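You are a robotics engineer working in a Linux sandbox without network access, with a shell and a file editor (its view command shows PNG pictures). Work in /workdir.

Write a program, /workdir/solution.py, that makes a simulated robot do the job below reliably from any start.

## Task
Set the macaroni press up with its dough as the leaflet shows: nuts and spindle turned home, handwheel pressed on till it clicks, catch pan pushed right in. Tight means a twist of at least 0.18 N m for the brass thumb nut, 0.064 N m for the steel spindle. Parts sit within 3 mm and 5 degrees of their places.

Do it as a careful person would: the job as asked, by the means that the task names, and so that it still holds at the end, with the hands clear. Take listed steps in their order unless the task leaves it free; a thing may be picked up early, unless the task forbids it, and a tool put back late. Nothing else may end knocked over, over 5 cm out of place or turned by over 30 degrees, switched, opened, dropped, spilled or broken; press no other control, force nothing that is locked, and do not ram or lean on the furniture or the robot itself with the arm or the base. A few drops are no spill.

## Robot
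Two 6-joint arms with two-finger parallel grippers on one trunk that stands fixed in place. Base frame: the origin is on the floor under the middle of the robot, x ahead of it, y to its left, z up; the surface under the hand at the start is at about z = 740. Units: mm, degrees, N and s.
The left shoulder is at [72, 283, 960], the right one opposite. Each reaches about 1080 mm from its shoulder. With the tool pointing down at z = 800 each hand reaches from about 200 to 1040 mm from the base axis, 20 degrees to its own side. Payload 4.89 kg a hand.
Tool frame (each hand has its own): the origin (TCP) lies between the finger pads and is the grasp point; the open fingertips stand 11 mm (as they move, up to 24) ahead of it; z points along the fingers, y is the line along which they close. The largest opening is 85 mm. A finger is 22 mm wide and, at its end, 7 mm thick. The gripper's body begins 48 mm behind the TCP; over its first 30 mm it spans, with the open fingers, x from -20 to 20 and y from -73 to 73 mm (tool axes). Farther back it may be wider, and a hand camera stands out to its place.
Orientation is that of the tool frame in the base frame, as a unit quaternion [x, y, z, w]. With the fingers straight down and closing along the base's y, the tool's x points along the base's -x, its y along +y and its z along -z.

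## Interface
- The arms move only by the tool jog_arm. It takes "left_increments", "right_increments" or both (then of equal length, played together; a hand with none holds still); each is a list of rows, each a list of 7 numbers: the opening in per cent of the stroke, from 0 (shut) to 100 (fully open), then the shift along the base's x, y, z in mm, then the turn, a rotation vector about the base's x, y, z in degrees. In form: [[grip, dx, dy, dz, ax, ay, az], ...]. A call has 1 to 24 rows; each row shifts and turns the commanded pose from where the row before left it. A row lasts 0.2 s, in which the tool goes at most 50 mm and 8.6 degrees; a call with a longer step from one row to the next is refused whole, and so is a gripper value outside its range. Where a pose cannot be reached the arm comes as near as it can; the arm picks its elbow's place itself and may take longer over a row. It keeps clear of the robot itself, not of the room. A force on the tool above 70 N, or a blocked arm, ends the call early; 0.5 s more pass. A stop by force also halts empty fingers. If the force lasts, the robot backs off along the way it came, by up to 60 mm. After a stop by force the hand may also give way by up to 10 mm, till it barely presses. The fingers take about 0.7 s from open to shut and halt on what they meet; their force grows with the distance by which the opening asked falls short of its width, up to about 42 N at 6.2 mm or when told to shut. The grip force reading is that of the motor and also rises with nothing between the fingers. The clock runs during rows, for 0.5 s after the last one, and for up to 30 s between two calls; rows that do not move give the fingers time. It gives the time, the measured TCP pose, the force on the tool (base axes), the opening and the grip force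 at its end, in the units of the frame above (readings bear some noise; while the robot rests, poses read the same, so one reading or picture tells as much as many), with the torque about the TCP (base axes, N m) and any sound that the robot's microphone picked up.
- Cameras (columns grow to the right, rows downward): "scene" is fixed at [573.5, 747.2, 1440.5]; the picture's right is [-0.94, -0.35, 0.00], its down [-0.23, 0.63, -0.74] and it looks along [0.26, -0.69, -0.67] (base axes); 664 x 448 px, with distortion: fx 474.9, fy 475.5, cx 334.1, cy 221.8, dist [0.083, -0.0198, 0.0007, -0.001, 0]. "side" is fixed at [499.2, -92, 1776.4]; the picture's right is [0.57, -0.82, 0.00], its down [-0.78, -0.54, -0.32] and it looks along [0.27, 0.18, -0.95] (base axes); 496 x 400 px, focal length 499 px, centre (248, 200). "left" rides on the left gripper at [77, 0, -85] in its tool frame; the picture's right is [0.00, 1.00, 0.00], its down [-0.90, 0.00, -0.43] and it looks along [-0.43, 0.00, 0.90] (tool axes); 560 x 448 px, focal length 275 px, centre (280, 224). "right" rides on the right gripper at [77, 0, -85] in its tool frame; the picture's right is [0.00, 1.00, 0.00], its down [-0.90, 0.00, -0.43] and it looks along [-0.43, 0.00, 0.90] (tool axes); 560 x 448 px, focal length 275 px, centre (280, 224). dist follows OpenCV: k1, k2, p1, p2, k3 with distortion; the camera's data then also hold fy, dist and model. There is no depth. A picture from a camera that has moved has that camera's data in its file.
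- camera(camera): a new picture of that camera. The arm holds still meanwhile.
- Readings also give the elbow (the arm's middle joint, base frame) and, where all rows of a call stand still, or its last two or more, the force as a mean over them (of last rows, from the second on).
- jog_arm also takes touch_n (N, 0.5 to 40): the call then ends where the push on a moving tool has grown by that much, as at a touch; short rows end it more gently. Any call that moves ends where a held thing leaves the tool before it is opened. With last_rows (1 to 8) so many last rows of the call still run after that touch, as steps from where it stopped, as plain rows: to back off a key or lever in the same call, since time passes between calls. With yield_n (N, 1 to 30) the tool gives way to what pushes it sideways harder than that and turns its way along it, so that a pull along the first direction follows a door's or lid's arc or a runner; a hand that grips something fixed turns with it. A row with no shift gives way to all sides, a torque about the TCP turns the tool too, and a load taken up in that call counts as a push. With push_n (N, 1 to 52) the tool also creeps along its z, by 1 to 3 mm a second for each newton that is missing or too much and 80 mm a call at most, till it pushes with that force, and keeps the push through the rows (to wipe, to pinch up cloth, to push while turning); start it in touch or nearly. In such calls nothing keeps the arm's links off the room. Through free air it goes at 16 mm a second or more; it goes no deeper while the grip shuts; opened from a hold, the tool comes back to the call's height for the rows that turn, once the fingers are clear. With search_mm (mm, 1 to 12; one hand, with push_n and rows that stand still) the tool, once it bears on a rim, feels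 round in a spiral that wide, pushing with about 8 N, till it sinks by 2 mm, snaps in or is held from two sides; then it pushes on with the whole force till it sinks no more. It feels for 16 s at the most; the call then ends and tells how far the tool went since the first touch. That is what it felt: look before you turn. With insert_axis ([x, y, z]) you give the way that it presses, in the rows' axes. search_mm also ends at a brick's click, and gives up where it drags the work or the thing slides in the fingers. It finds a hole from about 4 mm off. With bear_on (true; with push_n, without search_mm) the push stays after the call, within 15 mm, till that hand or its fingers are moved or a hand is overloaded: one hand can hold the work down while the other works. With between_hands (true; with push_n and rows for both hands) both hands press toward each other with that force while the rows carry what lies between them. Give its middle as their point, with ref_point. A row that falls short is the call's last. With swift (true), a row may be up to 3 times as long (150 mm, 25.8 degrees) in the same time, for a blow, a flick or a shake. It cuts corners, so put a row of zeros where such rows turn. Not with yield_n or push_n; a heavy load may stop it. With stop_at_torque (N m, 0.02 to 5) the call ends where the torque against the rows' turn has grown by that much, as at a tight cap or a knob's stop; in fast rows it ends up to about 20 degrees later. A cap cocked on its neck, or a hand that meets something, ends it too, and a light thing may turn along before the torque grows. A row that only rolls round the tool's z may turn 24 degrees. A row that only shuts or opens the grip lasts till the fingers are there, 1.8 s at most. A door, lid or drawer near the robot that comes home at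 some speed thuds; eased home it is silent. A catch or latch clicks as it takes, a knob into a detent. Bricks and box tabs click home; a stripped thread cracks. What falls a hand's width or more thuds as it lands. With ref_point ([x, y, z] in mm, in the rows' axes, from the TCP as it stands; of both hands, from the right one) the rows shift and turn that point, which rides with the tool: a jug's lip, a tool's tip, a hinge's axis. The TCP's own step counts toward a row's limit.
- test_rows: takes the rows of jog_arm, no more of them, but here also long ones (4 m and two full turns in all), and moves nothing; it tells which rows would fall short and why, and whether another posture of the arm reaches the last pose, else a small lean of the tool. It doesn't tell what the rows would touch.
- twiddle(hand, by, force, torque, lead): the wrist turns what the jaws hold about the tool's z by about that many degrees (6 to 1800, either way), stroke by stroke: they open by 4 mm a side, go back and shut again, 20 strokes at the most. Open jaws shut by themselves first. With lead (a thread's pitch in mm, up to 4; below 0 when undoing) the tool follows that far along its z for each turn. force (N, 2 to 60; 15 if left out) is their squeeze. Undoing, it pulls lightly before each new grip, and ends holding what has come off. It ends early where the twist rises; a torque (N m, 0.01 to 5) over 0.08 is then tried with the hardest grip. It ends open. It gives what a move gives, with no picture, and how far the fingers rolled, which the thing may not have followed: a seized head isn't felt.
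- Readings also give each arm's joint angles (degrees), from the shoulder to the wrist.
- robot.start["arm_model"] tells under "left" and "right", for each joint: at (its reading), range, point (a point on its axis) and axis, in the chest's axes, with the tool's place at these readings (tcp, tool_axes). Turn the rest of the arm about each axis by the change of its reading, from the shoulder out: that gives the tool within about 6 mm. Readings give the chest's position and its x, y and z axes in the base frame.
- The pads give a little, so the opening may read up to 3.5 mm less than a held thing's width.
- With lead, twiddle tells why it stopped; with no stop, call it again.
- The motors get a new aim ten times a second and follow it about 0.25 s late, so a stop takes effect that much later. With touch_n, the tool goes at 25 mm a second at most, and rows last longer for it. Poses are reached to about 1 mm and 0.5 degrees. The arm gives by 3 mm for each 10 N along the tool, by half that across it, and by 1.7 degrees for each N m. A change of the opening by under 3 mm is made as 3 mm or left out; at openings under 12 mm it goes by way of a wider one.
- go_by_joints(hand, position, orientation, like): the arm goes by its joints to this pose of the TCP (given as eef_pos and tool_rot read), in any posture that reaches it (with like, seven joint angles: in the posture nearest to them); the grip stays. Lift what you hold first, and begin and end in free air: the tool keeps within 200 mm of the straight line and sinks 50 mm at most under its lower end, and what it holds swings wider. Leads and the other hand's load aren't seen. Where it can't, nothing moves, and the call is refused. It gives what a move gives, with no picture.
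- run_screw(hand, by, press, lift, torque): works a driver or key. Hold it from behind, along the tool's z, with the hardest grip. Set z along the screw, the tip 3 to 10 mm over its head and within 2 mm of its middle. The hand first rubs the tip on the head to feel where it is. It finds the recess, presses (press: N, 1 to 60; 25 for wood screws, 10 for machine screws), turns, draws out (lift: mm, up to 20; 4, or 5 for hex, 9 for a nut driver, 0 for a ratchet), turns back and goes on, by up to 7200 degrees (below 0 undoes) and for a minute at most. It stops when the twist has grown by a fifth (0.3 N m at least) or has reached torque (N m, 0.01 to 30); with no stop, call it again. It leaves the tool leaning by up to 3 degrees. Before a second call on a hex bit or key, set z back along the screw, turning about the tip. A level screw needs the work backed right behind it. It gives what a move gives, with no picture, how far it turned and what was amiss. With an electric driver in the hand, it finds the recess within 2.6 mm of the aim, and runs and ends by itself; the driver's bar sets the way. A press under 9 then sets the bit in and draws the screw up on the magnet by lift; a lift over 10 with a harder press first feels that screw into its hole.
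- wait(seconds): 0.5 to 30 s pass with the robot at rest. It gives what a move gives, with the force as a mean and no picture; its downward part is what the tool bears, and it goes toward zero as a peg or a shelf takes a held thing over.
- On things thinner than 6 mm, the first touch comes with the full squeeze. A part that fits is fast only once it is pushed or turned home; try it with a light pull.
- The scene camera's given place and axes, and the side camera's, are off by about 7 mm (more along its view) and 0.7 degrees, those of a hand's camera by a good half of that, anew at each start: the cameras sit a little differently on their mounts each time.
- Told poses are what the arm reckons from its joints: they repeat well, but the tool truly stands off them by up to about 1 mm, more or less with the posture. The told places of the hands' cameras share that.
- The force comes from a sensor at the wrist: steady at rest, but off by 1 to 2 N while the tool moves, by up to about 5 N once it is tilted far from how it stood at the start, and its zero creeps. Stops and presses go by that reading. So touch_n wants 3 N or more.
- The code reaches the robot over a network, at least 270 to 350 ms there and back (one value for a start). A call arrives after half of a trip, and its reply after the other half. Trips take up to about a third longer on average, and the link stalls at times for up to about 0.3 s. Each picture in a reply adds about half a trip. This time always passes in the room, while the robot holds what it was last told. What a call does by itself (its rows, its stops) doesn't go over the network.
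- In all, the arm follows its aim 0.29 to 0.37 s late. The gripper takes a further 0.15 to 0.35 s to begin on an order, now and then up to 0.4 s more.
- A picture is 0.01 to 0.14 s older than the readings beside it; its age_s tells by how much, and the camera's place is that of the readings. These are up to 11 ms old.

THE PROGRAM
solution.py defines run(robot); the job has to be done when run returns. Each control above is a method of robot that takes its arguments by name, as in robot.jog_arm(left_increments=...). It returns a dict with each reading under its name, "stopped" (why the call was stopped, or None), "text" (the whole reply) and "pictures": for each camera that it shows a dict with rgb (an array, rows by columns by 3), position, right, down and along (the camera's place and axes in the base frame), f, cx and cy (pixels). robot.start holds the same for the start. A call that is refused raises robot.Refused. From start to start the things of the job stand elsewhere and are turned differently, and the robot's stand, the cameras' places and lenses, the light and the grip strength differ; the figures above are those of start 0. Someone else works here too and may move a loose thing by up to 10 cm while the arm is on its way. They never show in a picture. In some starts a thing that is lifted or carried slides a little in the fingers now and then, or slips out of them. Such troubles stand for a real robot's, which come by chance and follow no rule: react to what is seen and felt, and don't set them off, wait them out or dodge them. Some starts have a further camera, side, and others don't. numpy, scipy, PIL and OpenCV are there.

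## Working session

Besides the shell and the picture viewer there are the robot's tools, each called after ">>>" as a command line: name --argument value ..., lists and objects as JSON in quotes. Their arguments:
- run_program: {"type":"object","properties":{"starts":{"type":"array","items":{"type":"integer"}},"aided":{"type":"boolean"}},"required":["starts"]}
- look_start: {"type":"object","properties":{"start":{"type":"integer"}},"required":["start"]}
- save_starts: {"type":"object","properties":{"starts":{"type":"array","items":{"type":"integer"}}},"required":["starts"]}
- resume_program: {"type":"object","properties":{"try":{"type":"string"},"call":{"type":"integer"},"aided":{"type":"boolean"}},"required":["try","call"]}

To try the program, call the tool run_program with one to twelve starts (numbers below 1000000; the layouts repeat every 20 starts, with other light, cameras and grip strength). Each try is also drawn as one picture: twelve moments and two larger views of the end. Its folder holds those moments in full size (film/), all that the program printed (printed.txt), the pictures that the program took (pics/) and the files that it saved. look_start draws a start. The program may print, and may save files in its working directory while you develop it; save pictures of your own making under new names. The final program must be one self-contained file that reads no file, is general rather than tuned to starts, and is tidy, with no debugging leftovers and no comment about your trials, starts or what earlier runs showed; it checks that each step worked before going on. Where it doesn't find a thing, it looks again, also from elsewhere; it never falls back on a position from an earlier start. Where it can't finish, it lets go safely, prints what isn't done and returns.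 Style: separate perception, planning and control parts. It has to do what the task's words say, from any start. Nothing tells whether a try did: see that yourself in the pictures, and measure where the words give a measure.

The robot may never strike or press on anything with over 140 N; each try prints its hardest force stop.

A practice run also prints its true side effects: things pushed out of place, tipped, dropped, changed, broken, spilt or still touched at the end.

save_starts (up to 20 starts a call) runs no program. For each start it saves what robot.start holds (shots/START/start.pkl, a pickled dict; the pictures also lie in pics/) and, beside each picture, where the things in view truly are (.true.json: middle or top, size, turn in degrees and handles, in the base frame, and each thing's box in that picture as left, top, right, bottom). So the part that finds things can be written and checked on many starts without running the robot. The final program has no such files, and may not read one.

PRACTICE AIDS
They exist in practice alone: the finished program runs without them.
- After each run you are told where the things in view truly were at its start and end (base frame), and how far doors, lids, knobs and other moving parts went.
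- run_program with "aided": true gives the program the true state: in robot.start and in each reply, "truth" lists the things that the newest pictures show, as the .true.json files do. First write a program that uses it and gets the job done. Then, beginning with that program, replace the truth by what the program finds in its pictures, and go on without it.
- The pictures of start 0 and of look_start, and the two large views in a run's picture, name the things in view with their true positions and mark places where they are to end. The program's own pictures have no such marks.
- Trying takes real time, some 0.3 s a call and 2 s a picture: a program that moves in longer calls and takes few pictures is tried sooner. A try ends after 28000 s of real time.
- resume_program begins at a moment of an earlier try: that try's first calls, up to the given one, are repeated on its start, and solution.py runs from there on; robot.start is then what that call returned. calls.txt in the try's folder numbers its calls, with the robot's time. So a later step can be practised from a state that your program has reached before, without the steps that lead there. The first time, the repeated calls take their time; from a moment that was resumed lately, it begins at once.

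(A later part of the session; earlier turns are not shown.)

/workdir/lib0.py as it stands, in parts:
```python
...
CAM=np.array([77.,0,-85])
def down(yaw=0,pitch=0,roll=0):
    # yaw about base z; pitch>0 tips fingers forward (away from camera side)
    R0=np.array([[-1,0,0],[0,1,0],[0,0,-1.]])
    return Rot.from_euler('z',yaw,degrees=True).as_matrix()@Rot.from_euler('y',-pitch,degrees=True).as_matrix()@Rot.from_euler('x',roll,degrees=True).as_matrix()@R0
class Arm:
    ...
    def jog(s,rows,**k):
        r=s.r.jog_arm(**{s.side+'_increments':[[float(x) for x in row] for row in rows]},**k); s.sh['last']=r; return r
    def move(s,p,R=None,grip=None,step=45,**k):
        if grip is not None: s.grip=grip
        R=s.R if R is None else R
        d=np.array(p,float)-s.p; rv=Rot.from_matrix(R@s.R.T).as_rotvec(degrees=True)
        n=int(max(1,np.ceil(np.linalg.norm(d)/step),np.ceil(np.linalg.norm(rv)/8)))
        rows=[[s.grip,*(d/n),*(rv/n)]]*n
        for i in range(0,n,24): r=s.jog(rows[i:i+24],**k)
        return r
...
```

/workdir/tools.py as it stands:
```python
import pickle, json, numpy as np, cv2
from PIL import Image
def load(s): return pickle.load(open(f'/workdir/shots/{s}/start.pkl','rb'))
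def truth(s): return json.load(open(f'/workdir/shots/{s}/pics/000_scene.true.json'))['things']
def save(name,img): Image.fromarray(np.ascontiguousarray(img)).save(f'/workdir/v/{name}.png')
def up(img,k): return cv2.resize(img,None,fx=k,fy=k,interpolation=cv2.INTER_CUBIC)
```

View /workdir/v/a.png

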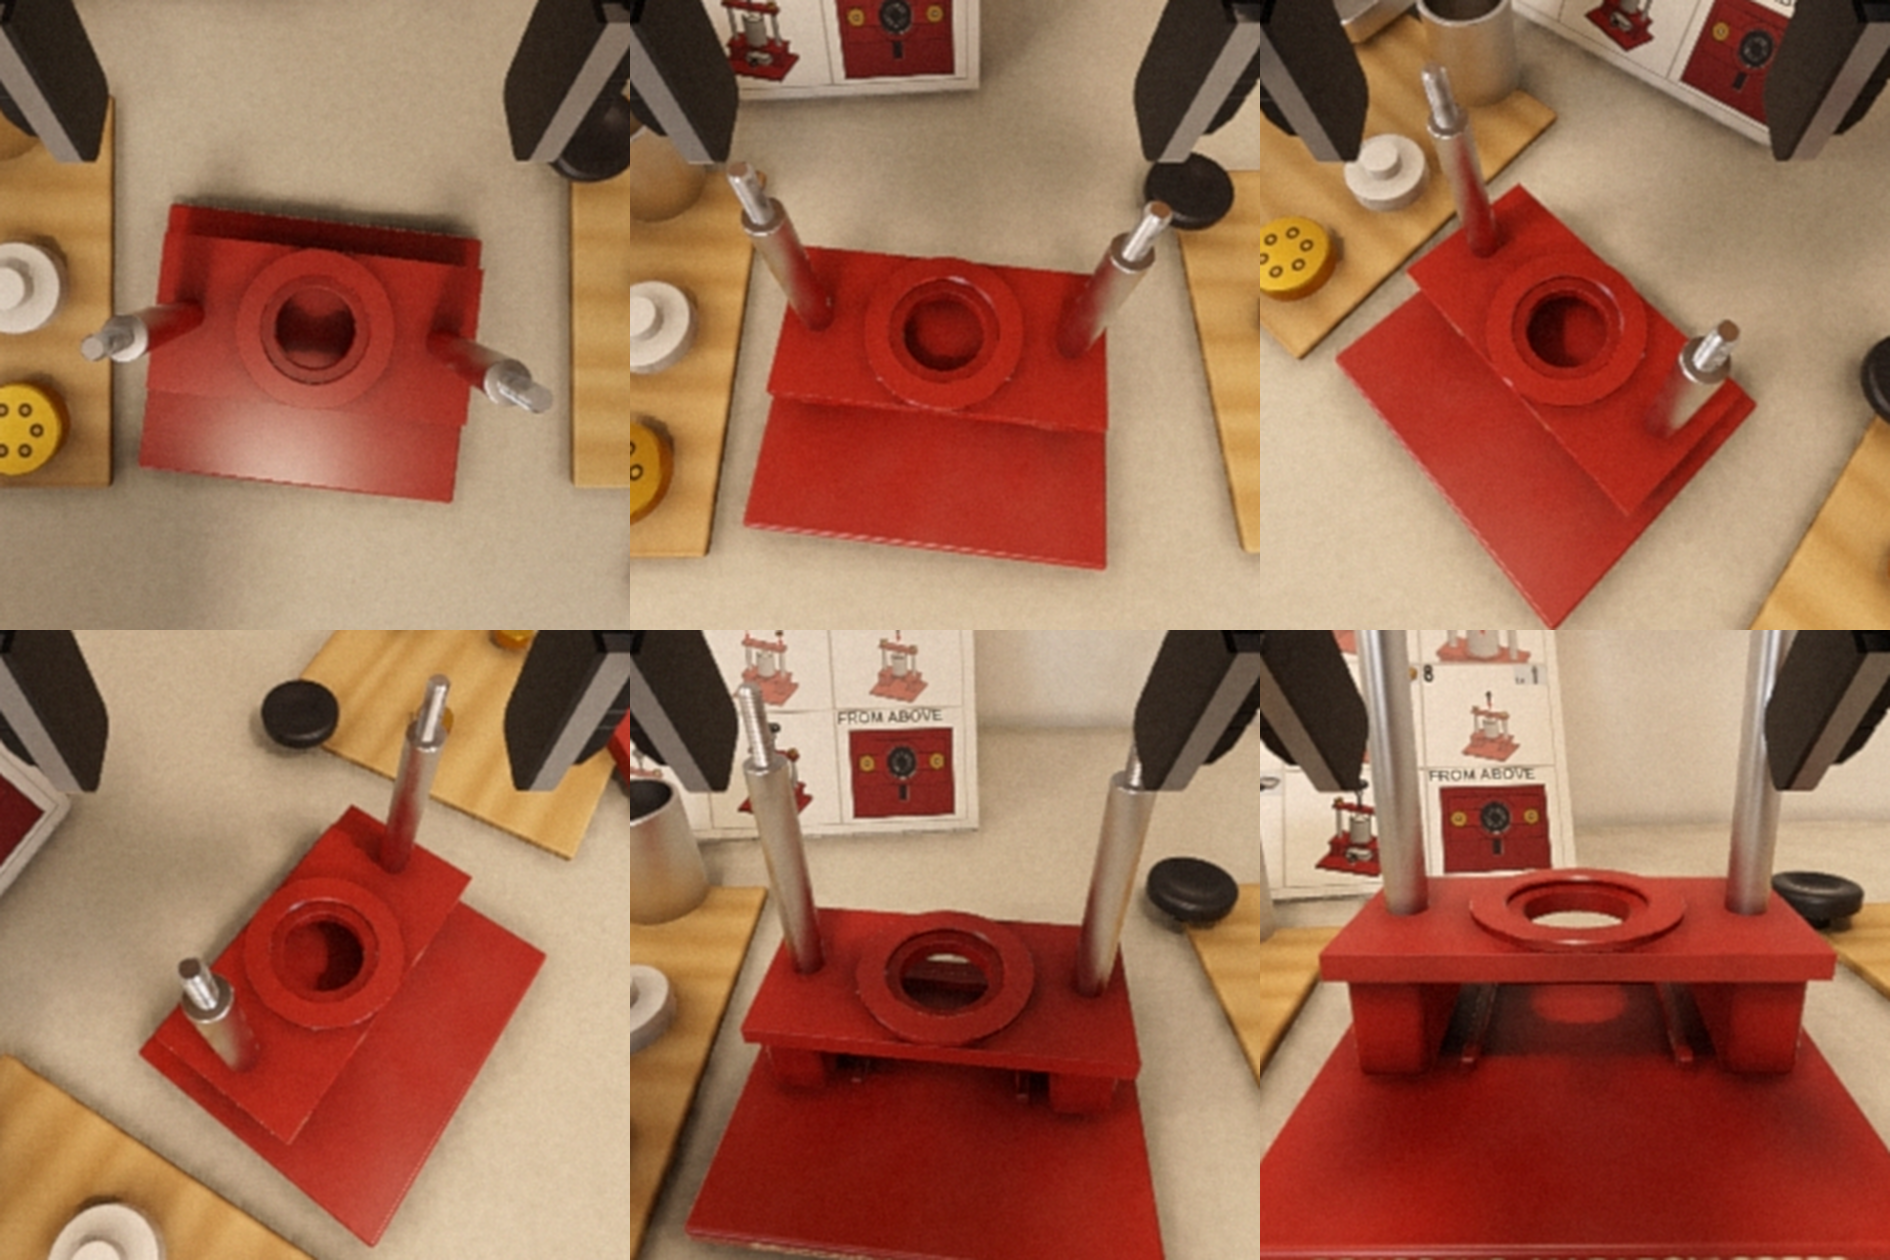

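View /workdir/v/b.png

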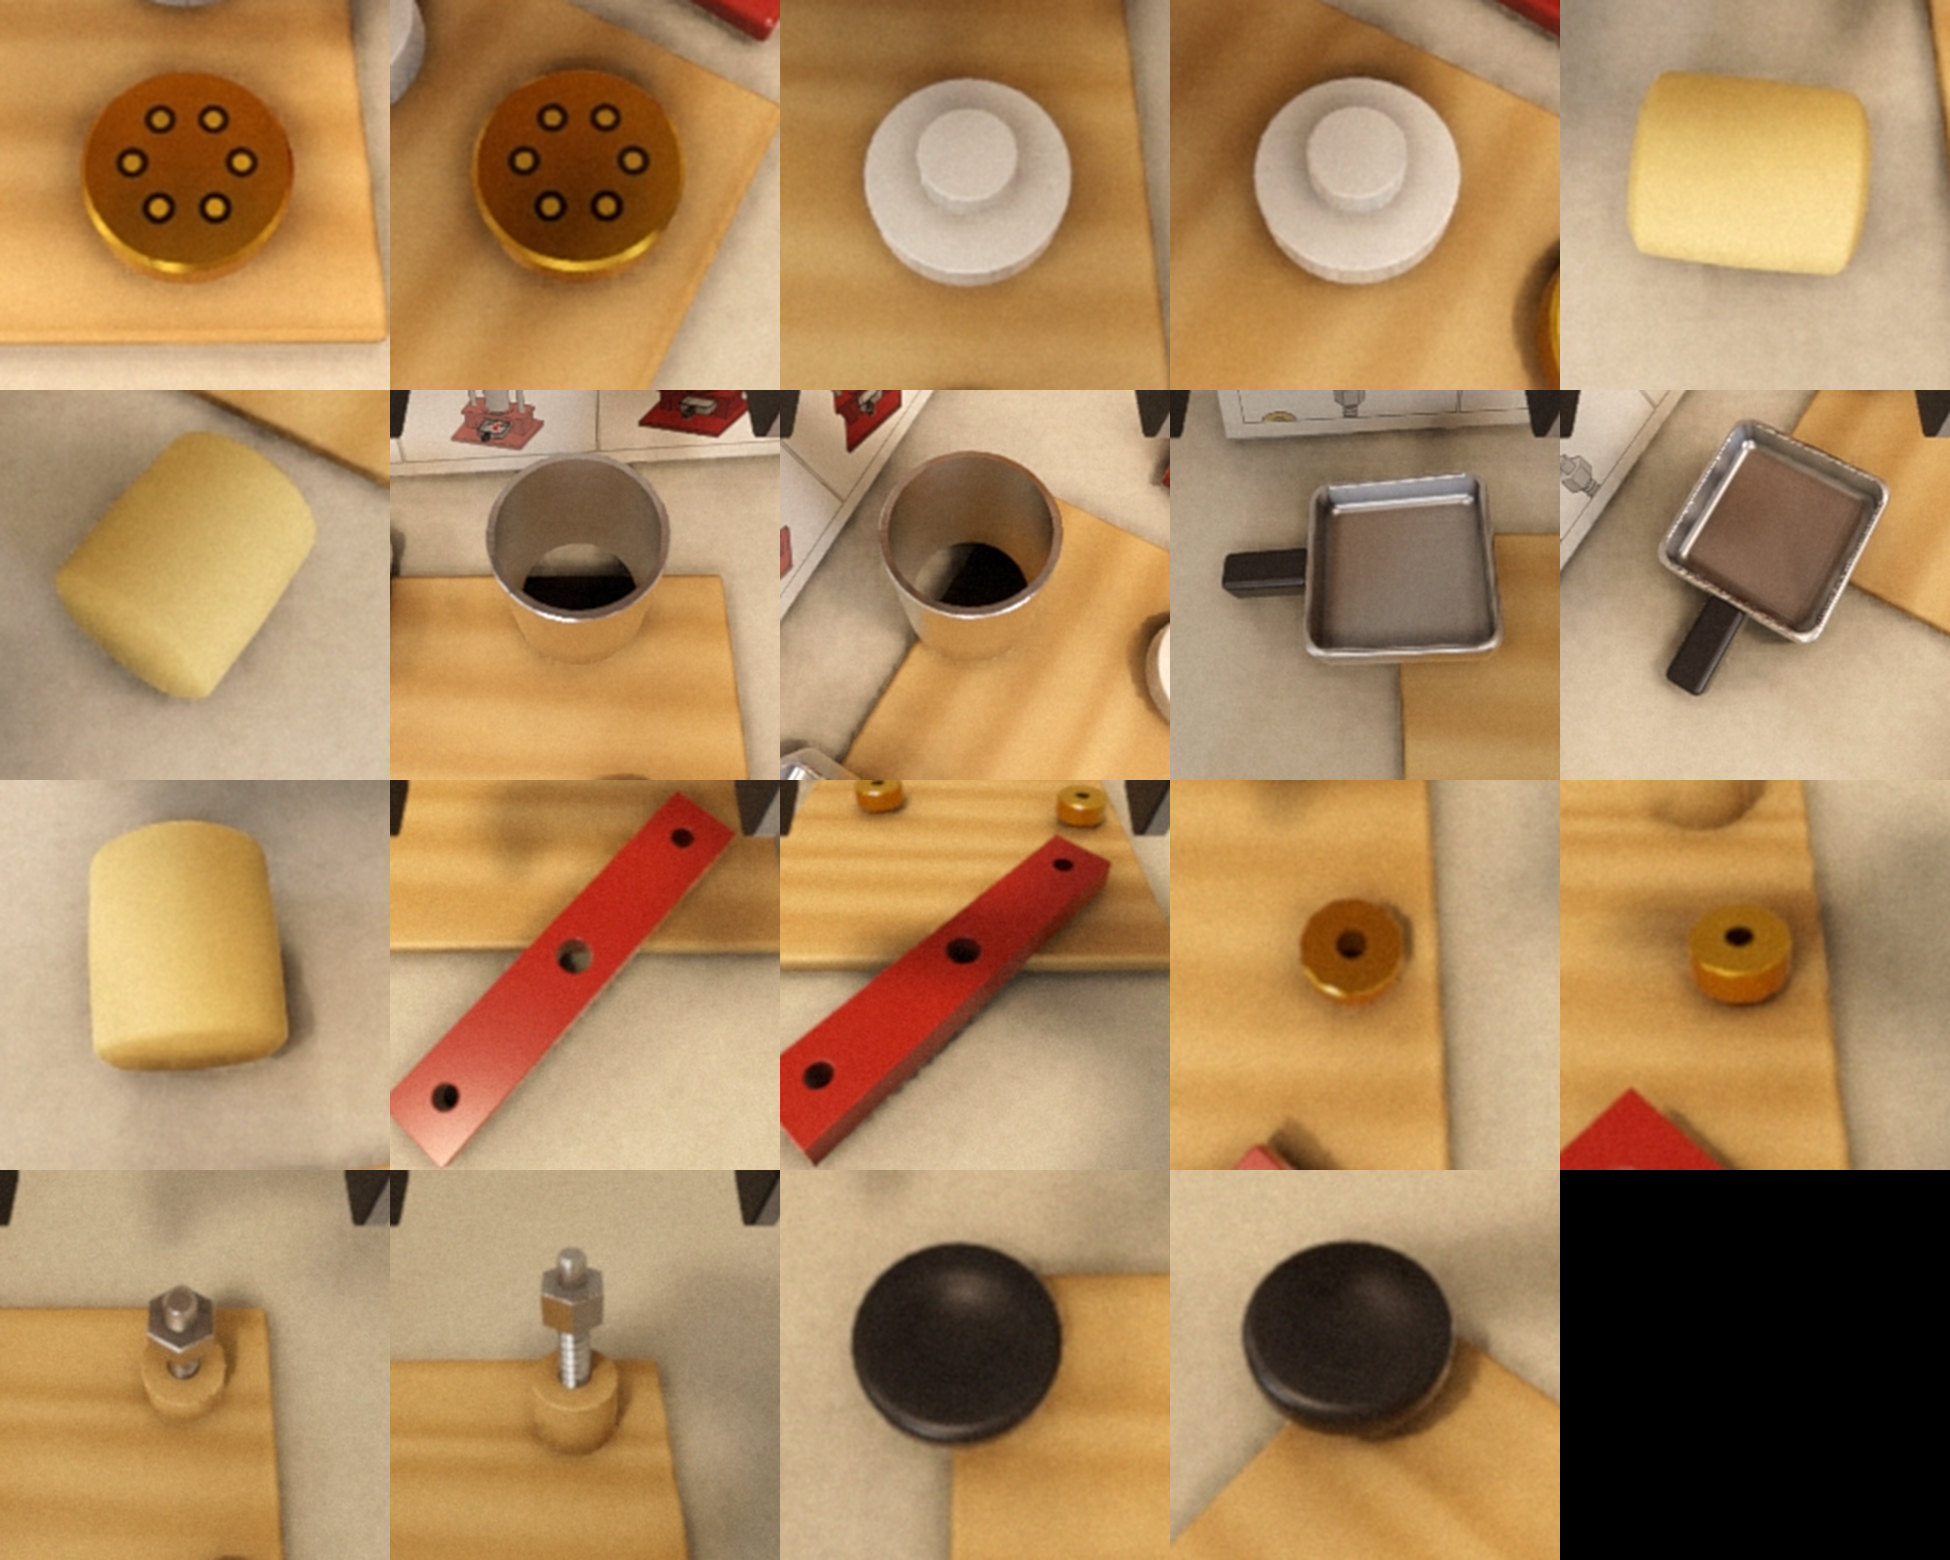

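```bash
cd /workdir; cat > calib_off.py <<'EOF'
from tools import *
from scipy.spatial.transform import Rotation as Rot
from scipy.optimize import least_squares
import itertools,sys
def camR(p): 
    M=np.array([p['right'],p['down'],p['along']]).T
    u,_,vt=np.linalg.svd(M); return u@vt
def corrected(p,c):
    R=camR(p); return np.array(p['position'])+R@c[:3], R@Rot.from_rotvec(np.radians(c[3:6])).as_matrix()
def calibrate(pics,free_f=False):
    sift=cv2.SIFT_create(contrastThreshold=0.015)
    F=[]
    for p in pics:
        g=cv2.cvtColor(p['rgb'],cv2.COLOR_RGB2GRAY); m=np.zeros_like(g); m[:265]=255; m[:400,200:360]=255
        k,d=sift.detectAndCompute(up(g,2),up(m,2)); F.append((np.array([x.pt for x in k])/2-0.25-0.125,d))
    M=[]
    for i,j in itertools.combinations(range(len(pics)),2):
        mm=cv2.BFMatcher().knnMatch(F[i][1],F[j][1],k=2)
        for a,b in mm:
            if a.distance<0.7*b.distance: M.append((i,j,*F[i][0][a.queryIdx],*F[j][0][a.trainIdx]))
    M=np.array(M); I=M[:,0].astype(int); J=M[:,1].astype(int)
    def res(c):
        CR=[corrected(p,c) for p in pics]; C=np.array([x[0] for x in CR]); R=np.array([x[1] for x in CR])
        f=pics[0]['f']*(1+c[6]/100)
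        ray=lambda uv,K: np.einsum('nij,nj->ni',R[K],np.c_[(uv[:,0]-279.5)/f,(uv[:,1]-223.5)/f,np.ones(len(uv))])
        a=ray(M[:,2:4],I); b=ray(M[:,4:6],J); t=C[J]-C[I]
        na=np.cross(t,a); nb=np.cross(t,b)
        e=(na*b).sum(1); return f*e/np.sqrt((na**2).sum(1)+(nb**2).sum(1)+1e-9)
    c=np.zeros(7)
    for sc in (3,1,0.4):
        s=least_squares(lambda c:np.r_[res(c),c[6]*(0.01 if free_f else 1000)],c,loss='cauchy',f_scale=sc); c=s.x
    r=res(c); print(len(M),'inl',(abs(r)<1).sum(),'rms',r[abs(r)<1].std().round(3),c.round(2))
    return c
if __name__=='__main__':
    o=pickle.load(open('runs/003_start4/ex2.pkl','rb'))
    for side in ('left','right'):
        P=[p for p in o.values() if p['side']==side]
        calibrate(P,True); c=calibrate(P); np.save(f'cal4_{side}.npy',c)
        if side=='left': calibrate(P[::2]); calibrate(P[1::2])
    p=o['stand_a']; print(p['R'].T@camR(p), p['R'].T@(p['position']-p['p']))
EOF
python3 calib_off.py
cat > explore3.py <<'EOF'
def run(robot):
    sh={'last':robot.start}
    L=Arm(robot,'left',sh); Rr=Arm(robot,'right',sh)
    out={}
    def look(a,name,target,dist,yaw,pitch,off=0):
        R=down(yaw,pitch)
        al=R@np.array([-0.43+off,0,0.903]); al/=np.linalg.norm(al)
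        p=np.array(target)-al*dist-R@CAM
        r=a.move(p,R)
        print(name,p.round(),(a.p-p).round(1),r['stopped'])
    def shot(a,name):
        c=a.shot(); out[name]=dict(c['pictures'][a.side],p=a.p,R=a.R,side=a.side,Lp=L.p,LR=L.R,w=L.w,Rp=Rr.p,RR=Rr.R)
    L.move([500,200,900],down())
    Rr.move([500,-200,1000],down(90,0))
    look(Rr,'g',[500,200,1000],380,90,60,0.1)
    shot(Rr,'g_side')
    L.move([500,200,900],down(90)); shot(Rr,'g_front')
    for g in (70,50,30,0):
        L.jog([[g,0,0,0,0,0,0]]*3); print(g,L.w); shot(Rr,'g_front%d'%g); shot(L,'f%d'%g)
    L.move([500,400,1000],down(0),grip=100)
    Rr.move([450,-200,1100],down(0,70)); shot(Rr,'shelf1')
    Rr.move([450,-200,1200],down(0,70)); shot(Rr,'shelf2')
    Rr.move([450,-300,1000],down(0,70)); shot(Rr,'shelf3')
    pickle.dump(out,open('ex3.pkl','wb'))
EOF
cat lib0.py explore3.py > solution.py
```

```text
2889 inl 734 rms 0.357 [-0.89 -0.09 -2.32  0.17 -0.43  0.2  -0.23]
2889 inl 730 rms 0.352 [-0.98 -0.3  -2.85  0.13 -0.41  0.2  -0.  ]
617 inl 126 rms 0.422 [-1.96 -1.16 -2.62  0.08 -0.23  0.14  0.  ]
581 inl 103 rms 0.387 [-10.11   5.86  -1.5    0.79   0.64  -0.14   0.  ]
310 inl 87 rms 0.432 [-4.67  2.04 -7.14  0.47  0.2   0.12  0.52]
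310 inl 87 rms 0.43 [-4.54  2.81 -6.43  0.55  0.12  0.13  0.  ]
[[ 3.58284682e-04 -9.02261061e-01 -4.31190038e-01]
 [ 9.99989620e-01 -1.63526390e-03  4.25268616e-03]
 [-4.54214263e-03 -4.31187086e-01  9.02251110e-01]] [ 78.72997987  -0.76509508 -84.65503469]
```

>>> run_program --starts '[4]'

```text
start 4: the program ran to its end; ended at 38 s after 25 calls; force stops 0; side effects: none; picture: runs/004_start4/film.png
truly, at the start (base frame, mm): red press stand middle [653.0, 44.0, 837.0], turned -97.0 degrees; brass macaroni die middle [610.0, 215.0, 757.0], turned -90.0 degrees; steel barrel middle [798.0, 233.0, 786.0], turned 90.0 degrees; pasta dough middle [655.0, 413.0, 764.0], turned -7.0 degrees; white plunger middle [692.0, 215.0, 763.0], turned -90.0 degrees; red press bridge middle [562.0, -217.0, 755.0], turned 138.0 degrees; steel catch pan middle [790.0, 372.0, 756.0], turned 180.0 degrees; brass thumb nut middle [697.0, -165.0, 757.0], turned 37.0 degrees; brass thumb nut middle [680.0, -280.0, 757.0], turned 21.0 degrees; steel spindle middle [770.0, -265.0, 792.0], turned -90.0 degrees; black handwheel middle [780.0, -117.0, 762.0], turned -173.0 degrees; fittings board middle [690.0, -210.0, 759.0], turned -90.0 degrees; dough board middle [690.0, 260.0, 744.0], turned -90.0 degrees; red napkin middle [669.0, -509.0, 758.0], its own corners [[664.0, -594.0, 741.0], [582.0, -475.0, 741.0], [612.0, -463.0, 741.0], [768.0, -476.0, 741.0]], 29% lying open; press leaflet middle [969.0, 229.0, 873.0], turned -86.0 degrees; blue t-shirt middle [698.0, 604.0, 784.0], its own corners (two of the hem, then the upper outer ends) [[809.0, 608.0, 743.0], [695.0, 605.0, 741.0], [798.0, 675.0, 741.0], [773.0, 545.0, 741.0]], the middle of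 its top edge [575.0, 636.0, 743.0], 12% lying open
truly, at the end (base frame, mm): red press stand middle [653.0, 44.0, 837.0], turned -97.0 degrees; brass macaroni die middle [610.0, 215.0, 757.0], turned -90.0 degrees; steel barrel middle [798.0, 233.0, 786.0], turned 90.0 degrees; pasta dough middle [655.0, 413.0, 764.0], turned -7.0 degrees; white plunger middle [692.0, 215.0, 763.0], turned -90.0 degrees; red press bridge middle [562.0, -217.0, 755.0], turned 138.0 degrees; steel catch pan middle [790.0, 372.0, 756.0], turned 180.0 degrees; brass thumb nut middle [697.0, -165.0, 757.0], turned 37.0 degrees; brass thumb nut middle [680.0, -280.0, 757.0], turned 21.0 degrees; steel spindle middle [770.0, -265.0, 792.0], turned -90.0 degrees; black handwheel middle [780.0, -117.0, 762.0], turned -173.0 degrees; dough board middle [690.0, 260.0, 744.0], turned -90.0 degrees; blue t-shirt middle [698.0, 604.0, 784.0], its own corners (two of the hem, then the upper outer ends) [[809.0, 608.0, 743.0], [695.0, 605.0, 741.0], [798.0, 675.0, 741.0], [773.0, 545.0, 741.0]], the middle of its top edge [575.0, 636.0, 743.0], 12% lying open; fittings board middle [690.0, -210.0, 759.0], turned -90.0 degrees; red napkin middle [669.0, -509.0, 758.0], its own corners [[664.0, -594.0, 741.0], [582.0, -475.0, 741.0], [612.0, -463.0, 741.0], [768.0, -476.0, 741.0]], 29% lying open
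g [ 500.  -62. 1090.] [0.7 0.1 0.2] None
70 59.1
50 42.3
30 25.2
0 0.0
```

```bash
cd /workdir; python3 -c "
from tools import *
from calib_off import *
o=pickle.load(open('runs/004_start4/ex3.pkl','rb'))
c=np.load('cal4_right.npy')
def ortho(p,orig,ax,ay,rx,ry,k=3):
    C,R=corrected(p,c*0)
    xs=np.arange(rx[0],rx[1],1/k); ys=np.arange(ry[0],ry[1],1/k)
    X,Y=np.meshgrid(xs,ys); P=orig+X[...,None]*ax+Y[...,None]*ay
    q=(P-C)@R; u=q[...,0]/q[...,2]*p['f']+279.5; v=q[...,1]/q[...,2]*p['f']+223.5
    im=cv2.remap(p['rgb'],u.astype('f4'),v.astype('f4'),cv2.INTER_CUBIC)
    im=(255*(im/255.)**0.6).astype('u1')
    for x in range(-400,400,20):
        if rx[0]<=x<rx[1]: 
            i=int((x-rx[0])*k); im[::4,i]=(0,255,255); cv2.putText(im,str(x),(i-10,12),0,0.4,(0,0,255),1)
        if ry[0]<=x<ry[1]: 
            i=int((x-ry[0])*k); im[i,::4]=(0,255,255); cv2.putText(im,str(x),(0,i+4),0,0.4,(0,0,255),1)
    return im
t=[]
p=o['g_side']; t.append(ortho(p,p['Lp'],p['LR'][:,0],p['LR'][:,2],(-80,130),(-310,40)))
for n in ('g_front','g_front50','g_front0'):
    p=o[n]; t.append(ortho(p,p['Lp'],p['LR'][:,1],p['LR'][:,2],(-90,90) if n=='g_front' else (-70,70),(-310,40)))
save('a',np.hstack(t))
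save('b',np.vstack([np.hstack([o[n]['rgb'] for n in ('shelf1','shelf2','shelf3')]),np.hstack([o[n]['rgb'] for n in ('f70','f30','f0')])]))
"
```

```text
(no output)
```

View /workdir/v/a.png

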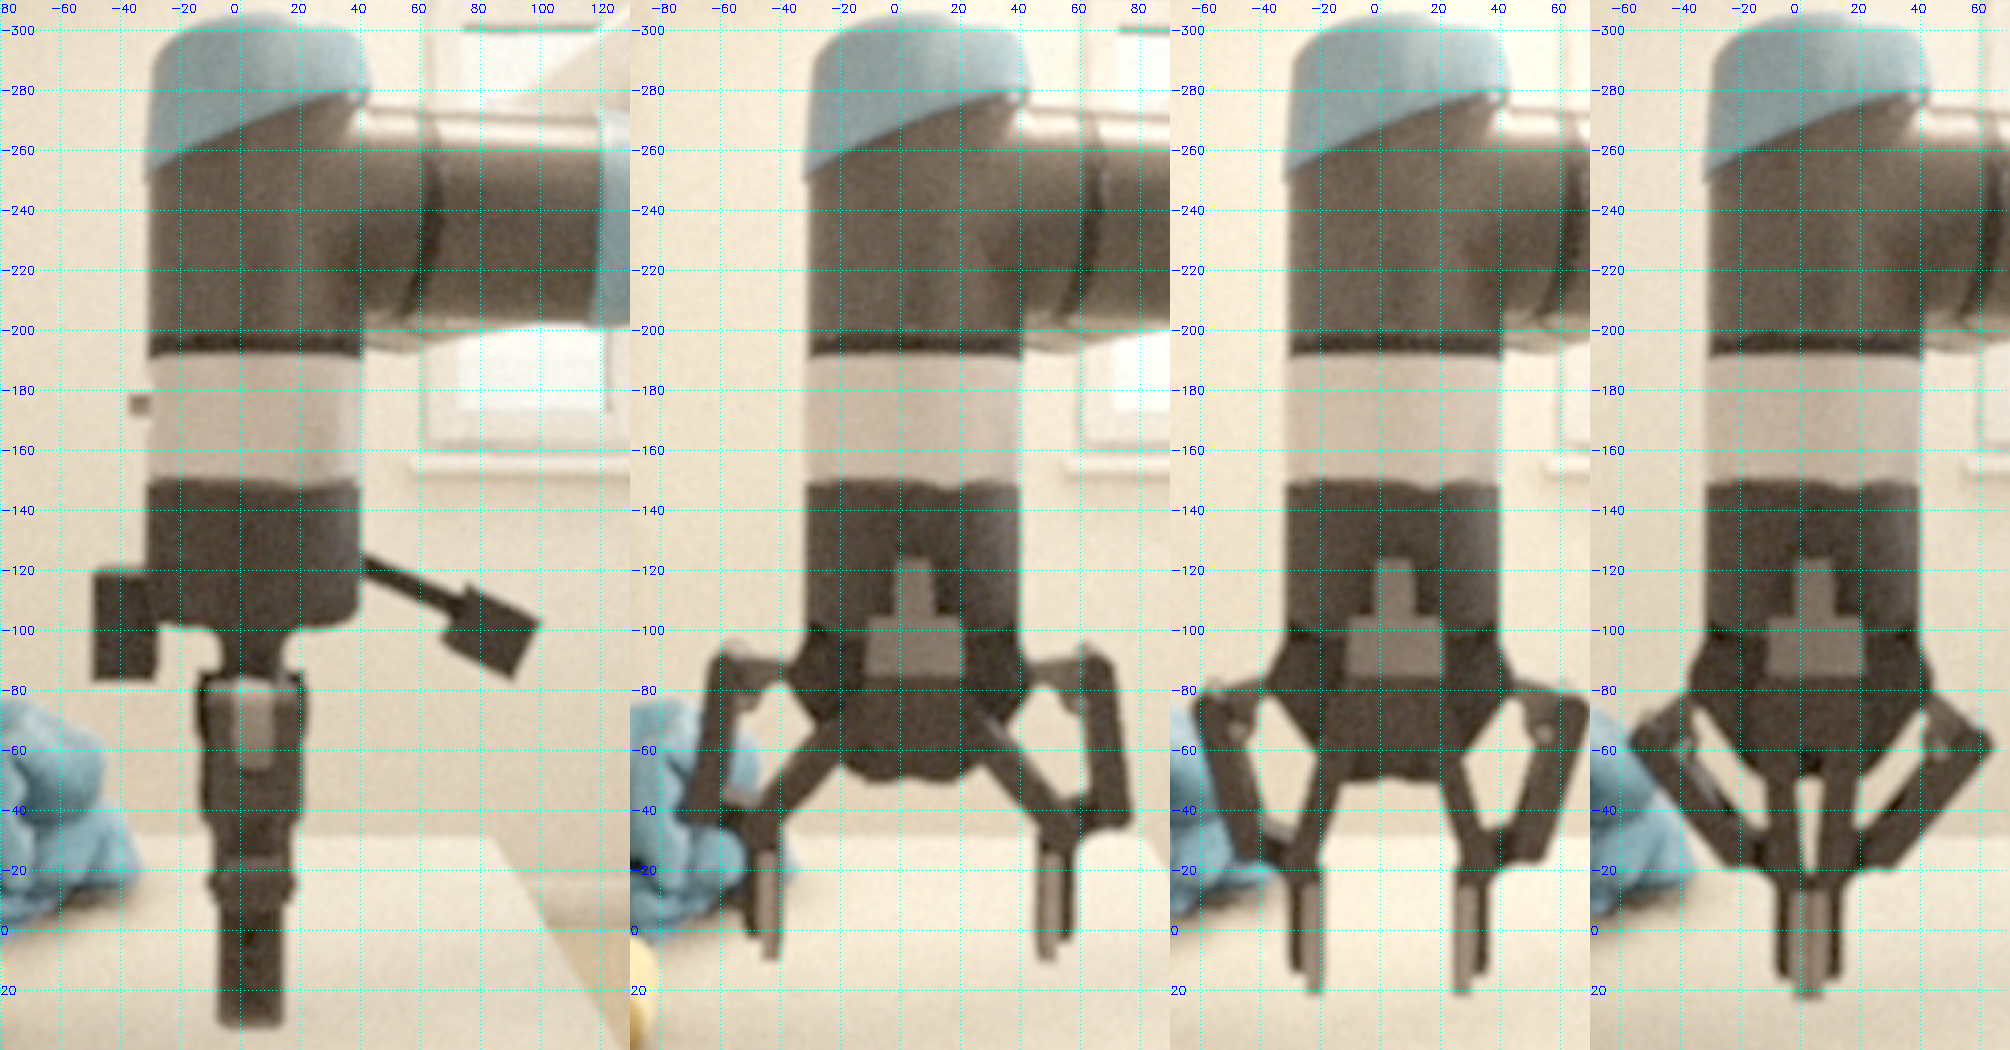

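View /workdir/v/b.png

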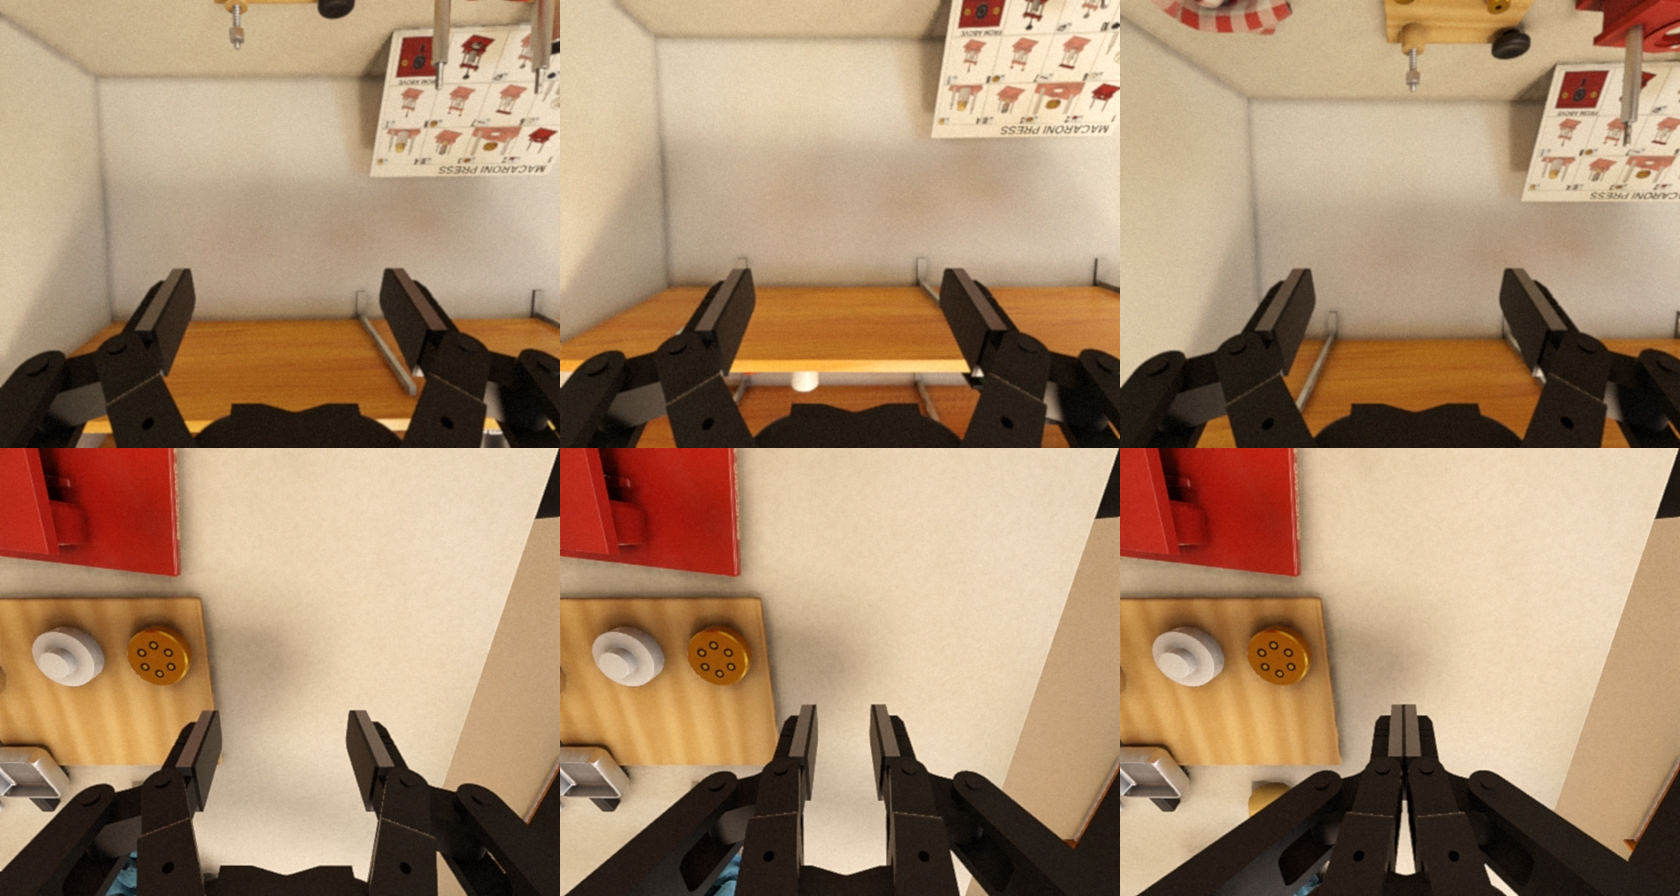

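```bash
cd /workdir; cat >> tools.py <<'EOF'
def ortho(p,CR,orig,ax,ay,rx,ry,k=3,step=20,gamma=0.7):
    C,R=CR
    xs=np.arange(rx[0],rx[1],1/k); ys=np.arange(ry[0],ry[1],1/k)
    X,Y=np.meshgrid(xs,ys); P=np.array(orig)+X[...,None]*np.array(ax)+Y[...,None]*np.array(ay)
    q=(P-C)@R; u=q[...,0]/q[...,2]*p['f']+279.5; v=q[...,1]/q[...,2]*p['f']+223.5
    im=cv2.remap(p['rgb'],u.astype('f4'),v.astype('f4'),cv2.INTER_CUBIC)
    im=(255*(im/255.)**gamma).astype('u1')
    for x in range(-400,400,step):
        if rx[0]<=x<rx[1]: 
            i=int((x-rx[0])*k); im[::5,i]=(0,255,255); cv2.putText(im,str(x),(i-10,12),0,0.4,(0,0,255),1)
        if ry[0]<=x<ry[1]: 
            i=int((x-ry[0])*k); im[i,::5]=(0,255,255); cv2.putText(im,str(x),(0,i+4),0,0.4,(0,0,255),1)
    return im
EOF
python3 -c "
from tools import *
from calib_off import *
o=pickle.load(open('runs/004_start4/ex3.pkl','rb'))
A=[];b=[]
for n,v in (('shelf1',421),('shelf2',360)):
    C,R=corrected(o[n],np.zeros(6)); d=R@[0,(v-223.5)/275.4,1]; A.append([d[2],-d[0]]); b.append(d[2]*C[0]-d[0]*C[2])
print('shelf edge x,z',np.linalg.solve(A,b))
o=pickle.load(open('runs/003_start4/ex2.pkl','rb')); c=np.load('cal4_left.npy')
a=np.radians(-97); X=np.array([np.cos(a),np.sin(a),0]); Y=np.array([-np.sin(a),np.cos(a),0]); Z=np.array([0,0,1.]); O=np.array([653,44,740.])+20*Y
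t=[]
for n,z in (('stand_top',58),('stand_a',58),('stand_c',10)):
    t.append(ortho(o[n],corrected(o[n],c),O+z*Z,X,-Y,(-105,105),(-70,115),3,10))
u=[ortho(o['stand_f2'],corrected(o['stand_f2'],c),O-38*Y,X,-Z,(-105,105),(-205,10),3,10),ortho(o['stand_f1'],corrected(o['stand_f1'],c),O,X,-Z,(-105,105),(-205,10),3,10),ortho(o['stand_a'],corrected(o['stand_a'],c),O,X,-Z,(-105,105),(-205,10),3,10)]
save('a',np.vstack([np.hstack(t),np.hstack(u)]))
"
```

```text
shelf edge x,z [ 733.01873702 1397.90962178]
```

View /workdir/v/a.png

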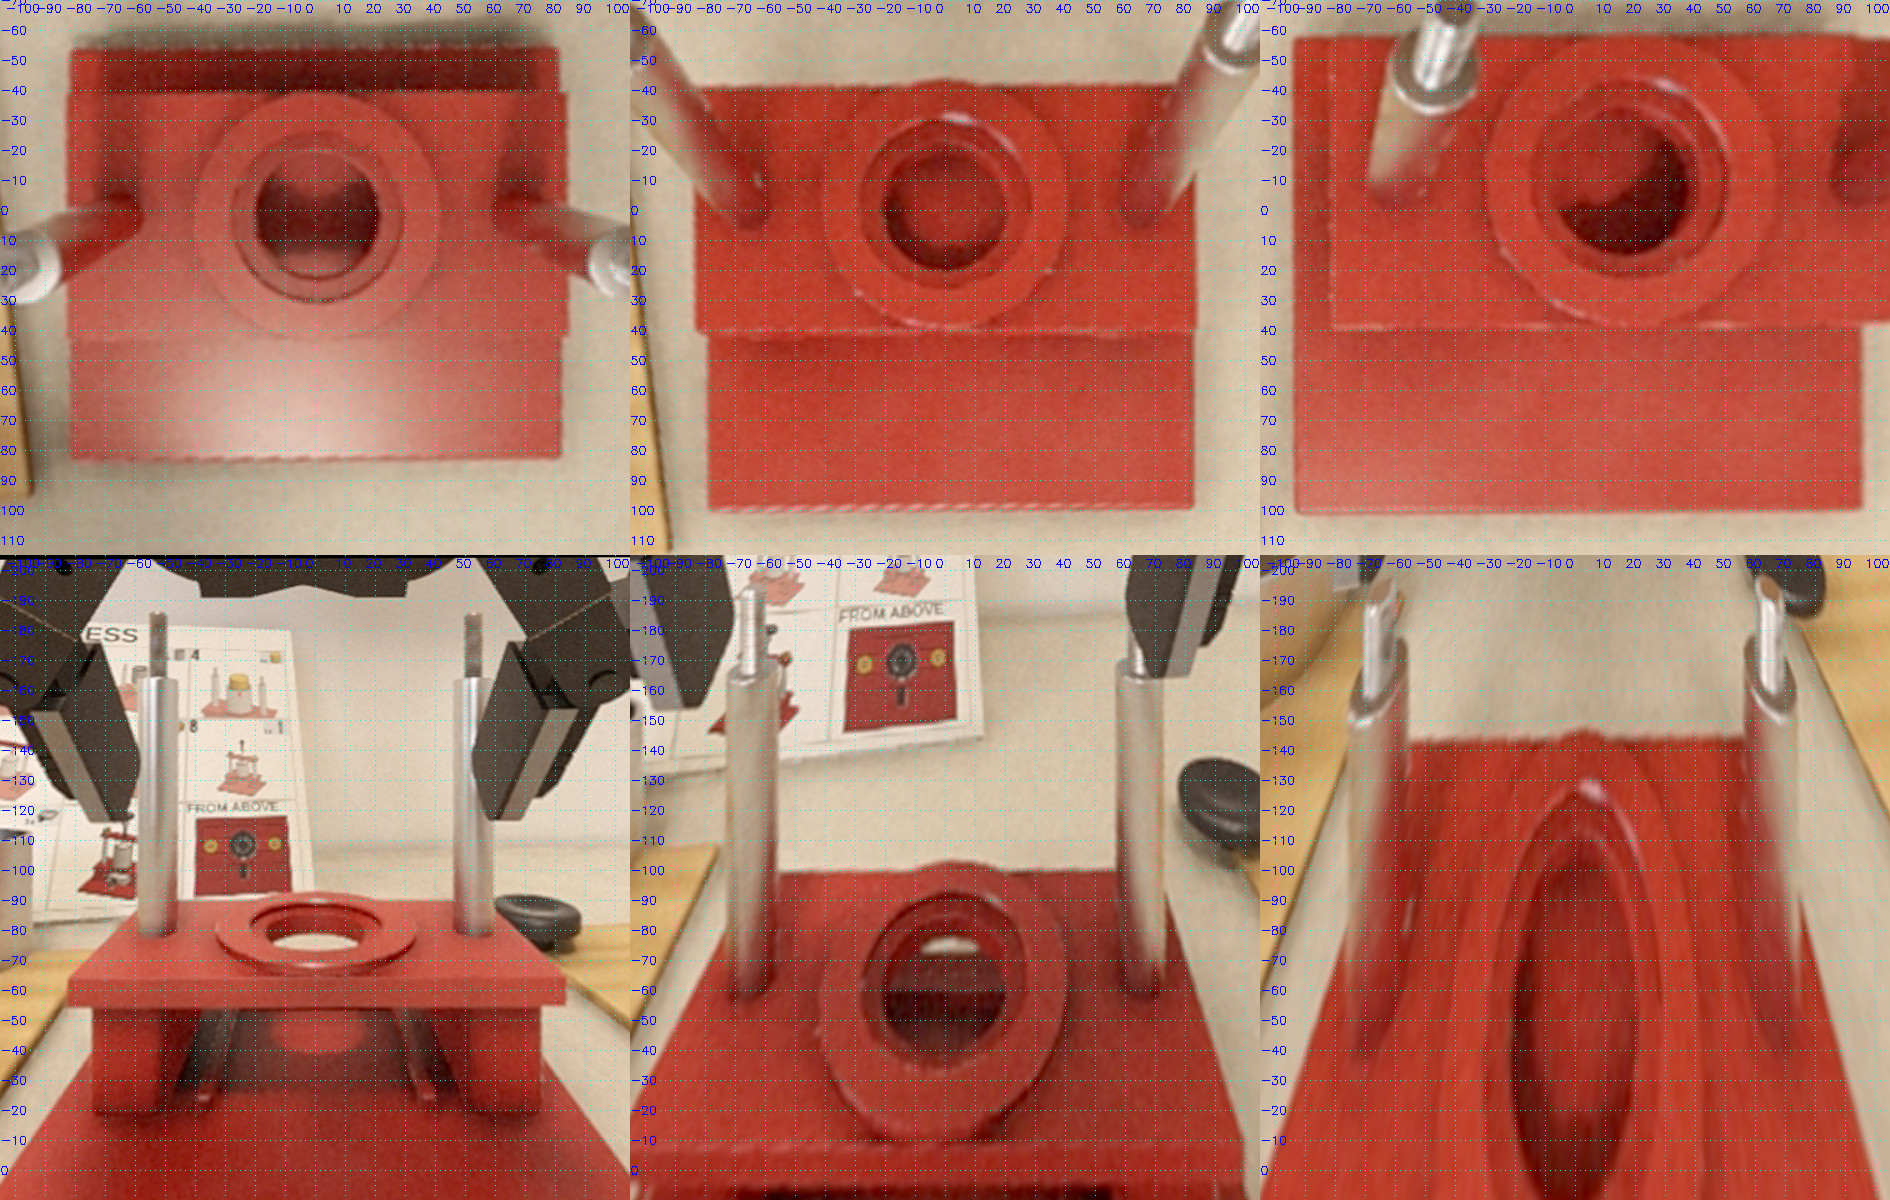

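```bash
cd /workdir; cat >> lib0.py <<'EOF'
def brief(a,r,tag=''):
    extra={k:v for k,v in r.items() if not k.startswith(('left_','right_','chest','left joints','right joints')) and k not in('text','truth','pictures','time_s')}
    print(f"{tag:14s} t={r.get('time_s')} p={a.p} F={a.F} M={r[a.side+'_moment']} w={a.w} ff={r[a.side+'_finger_force']}",extra)
def tip(w): return 10.5+np.sqrt(57.09**2-(w/2-5)**2)-43.04
def tr(r,n): return [t for t in r['truth'] if t['name'].endswith(n)]
def trs(r,n): return [(t['centre'],t['yaw'],t['tilt']) for t in tr(r,n)]
EOF
cat > explore4.py <<'EOF'
def run(robot):
    sh={'last':robot.start}
    L=Arm(robot,'left',sh); Rr=Arm(robot,'right',sh)
    T={t['name'].split()[-1]:t for t in robot.start['truth']}
    out={}
    def shot(a,name):
        c=a.shot(); out[name]=dict(c['pictures'][a.side],p=a.p,R=a.R,side=a.side,w=a.w,truth=c['truth']); pickle.dump(out,open('ex.pkl','wb')); return c
    Z=lambda a,n=2:[[a.grip,0,0,0,0,0,0]]*n
    p0=L.p; print(p0)
    for d in ([0,0,-90],[90,0,0],[-90,0,90]):
        brief(L,L.jog([[100,*(np.array(d)/2),0,0,0]]*2),'jog'); print((L.p-p0).round(1))
        sh['last']=robot.wait(seconds=0.5); print((L.p-p0).round(1))
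        sh['last']=robot.wait(seconds=1); print((L.p-p0).round(1))
    for d in ([0,0,-90],[90,0,0],[-90,0,90]):
        L.jog([[100,*(np.array(d)/2),0,0,0]]*2); print((L.p-p0).round(1))
    sh['last']=robot.wait(seconds=1); print((L.p-p0).round(1))
    for i in range(4):
        L.jog([[100,0.3,0,0,0,0,0]]); print((L.p-p0).round(1))
    sy=T['stand']['yaw']; a=np.radians(sy); O=np.array(T['stand']['centre'][:2])+20*np.array([-np.sin(a),np.cos(a)])
    yaw=min([(sy+45+90*k+180)%360-180 for k in range(4)],key=abs); print('yaw',yaw,O)
    def go(a,p,R=None,**k):
        a.move(p,R,**k); a.jog(Z(a)); r=a.move(p,R,**k); return r
    def pick(a,name,w,tipz,grip=0,yaw=0):
        c=T[name]['centre']; a.move([*c[:2],1000],down(yaw),grip=min(100,(w+20)/.85)); z=tipz+tip(w)
        go(a,[*c[:2],z+60],down(yaw)); shot(a,name+'_pre')
        brief(a,go(a,[*c[:2],z],down(yaw),step=15),'at '+name)
        a.grip=grip; brief(a,a.jog(Z(a,1)),'shut'); brief(a,a.jog(Z(a,3)),'shut')
        brief(a,a.move([*c[:2],z+40],step=15),'lift'); a.move([*c[:2],1010])
        print(trs(shot(a,name+'_held'),name))
        return z-(c[2]-T[name]['size'][2]/2)
    def lower(a,name,h,seat,yaw,w,open_by=12):
        go(a,[*O,1010],down(yaw)); shot(a,name+'_over')
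        go(a,[*O,seat+h+25],down(yaw),step=25); print(trs(shot(a,name+'_near'),name))
        r=a.jog([[a.grip,0,0,-2,0,0,0]]*18,touch_n=5); brief(a,r,'touch'); print('bottom at',a.p[2]-h-740)
        brief(a,a.jog(Z(a,3)),'rest')
        print(trs(shot(a,name+'_in'),name))
        a.grip=min(100,(w+open_by)/.85); brief(a,a.jog(Z(a,1)),'open')
        a.move([*O,1000],step=25); a.jog(Z(a)); print(trs(shot(a,name+'_done'),name))
    h=pick(L,'die',53,749+7); lower(L,'die',h,801,yaw,53)
    h=pick(L,'barrel',60,824-25); lower(L,'barrel',h,805,yaw,60)
    L.move([560,250,1010],down())
EOF
cat lib0.py explore4.py > solution.py
```

```text
(no output)
```

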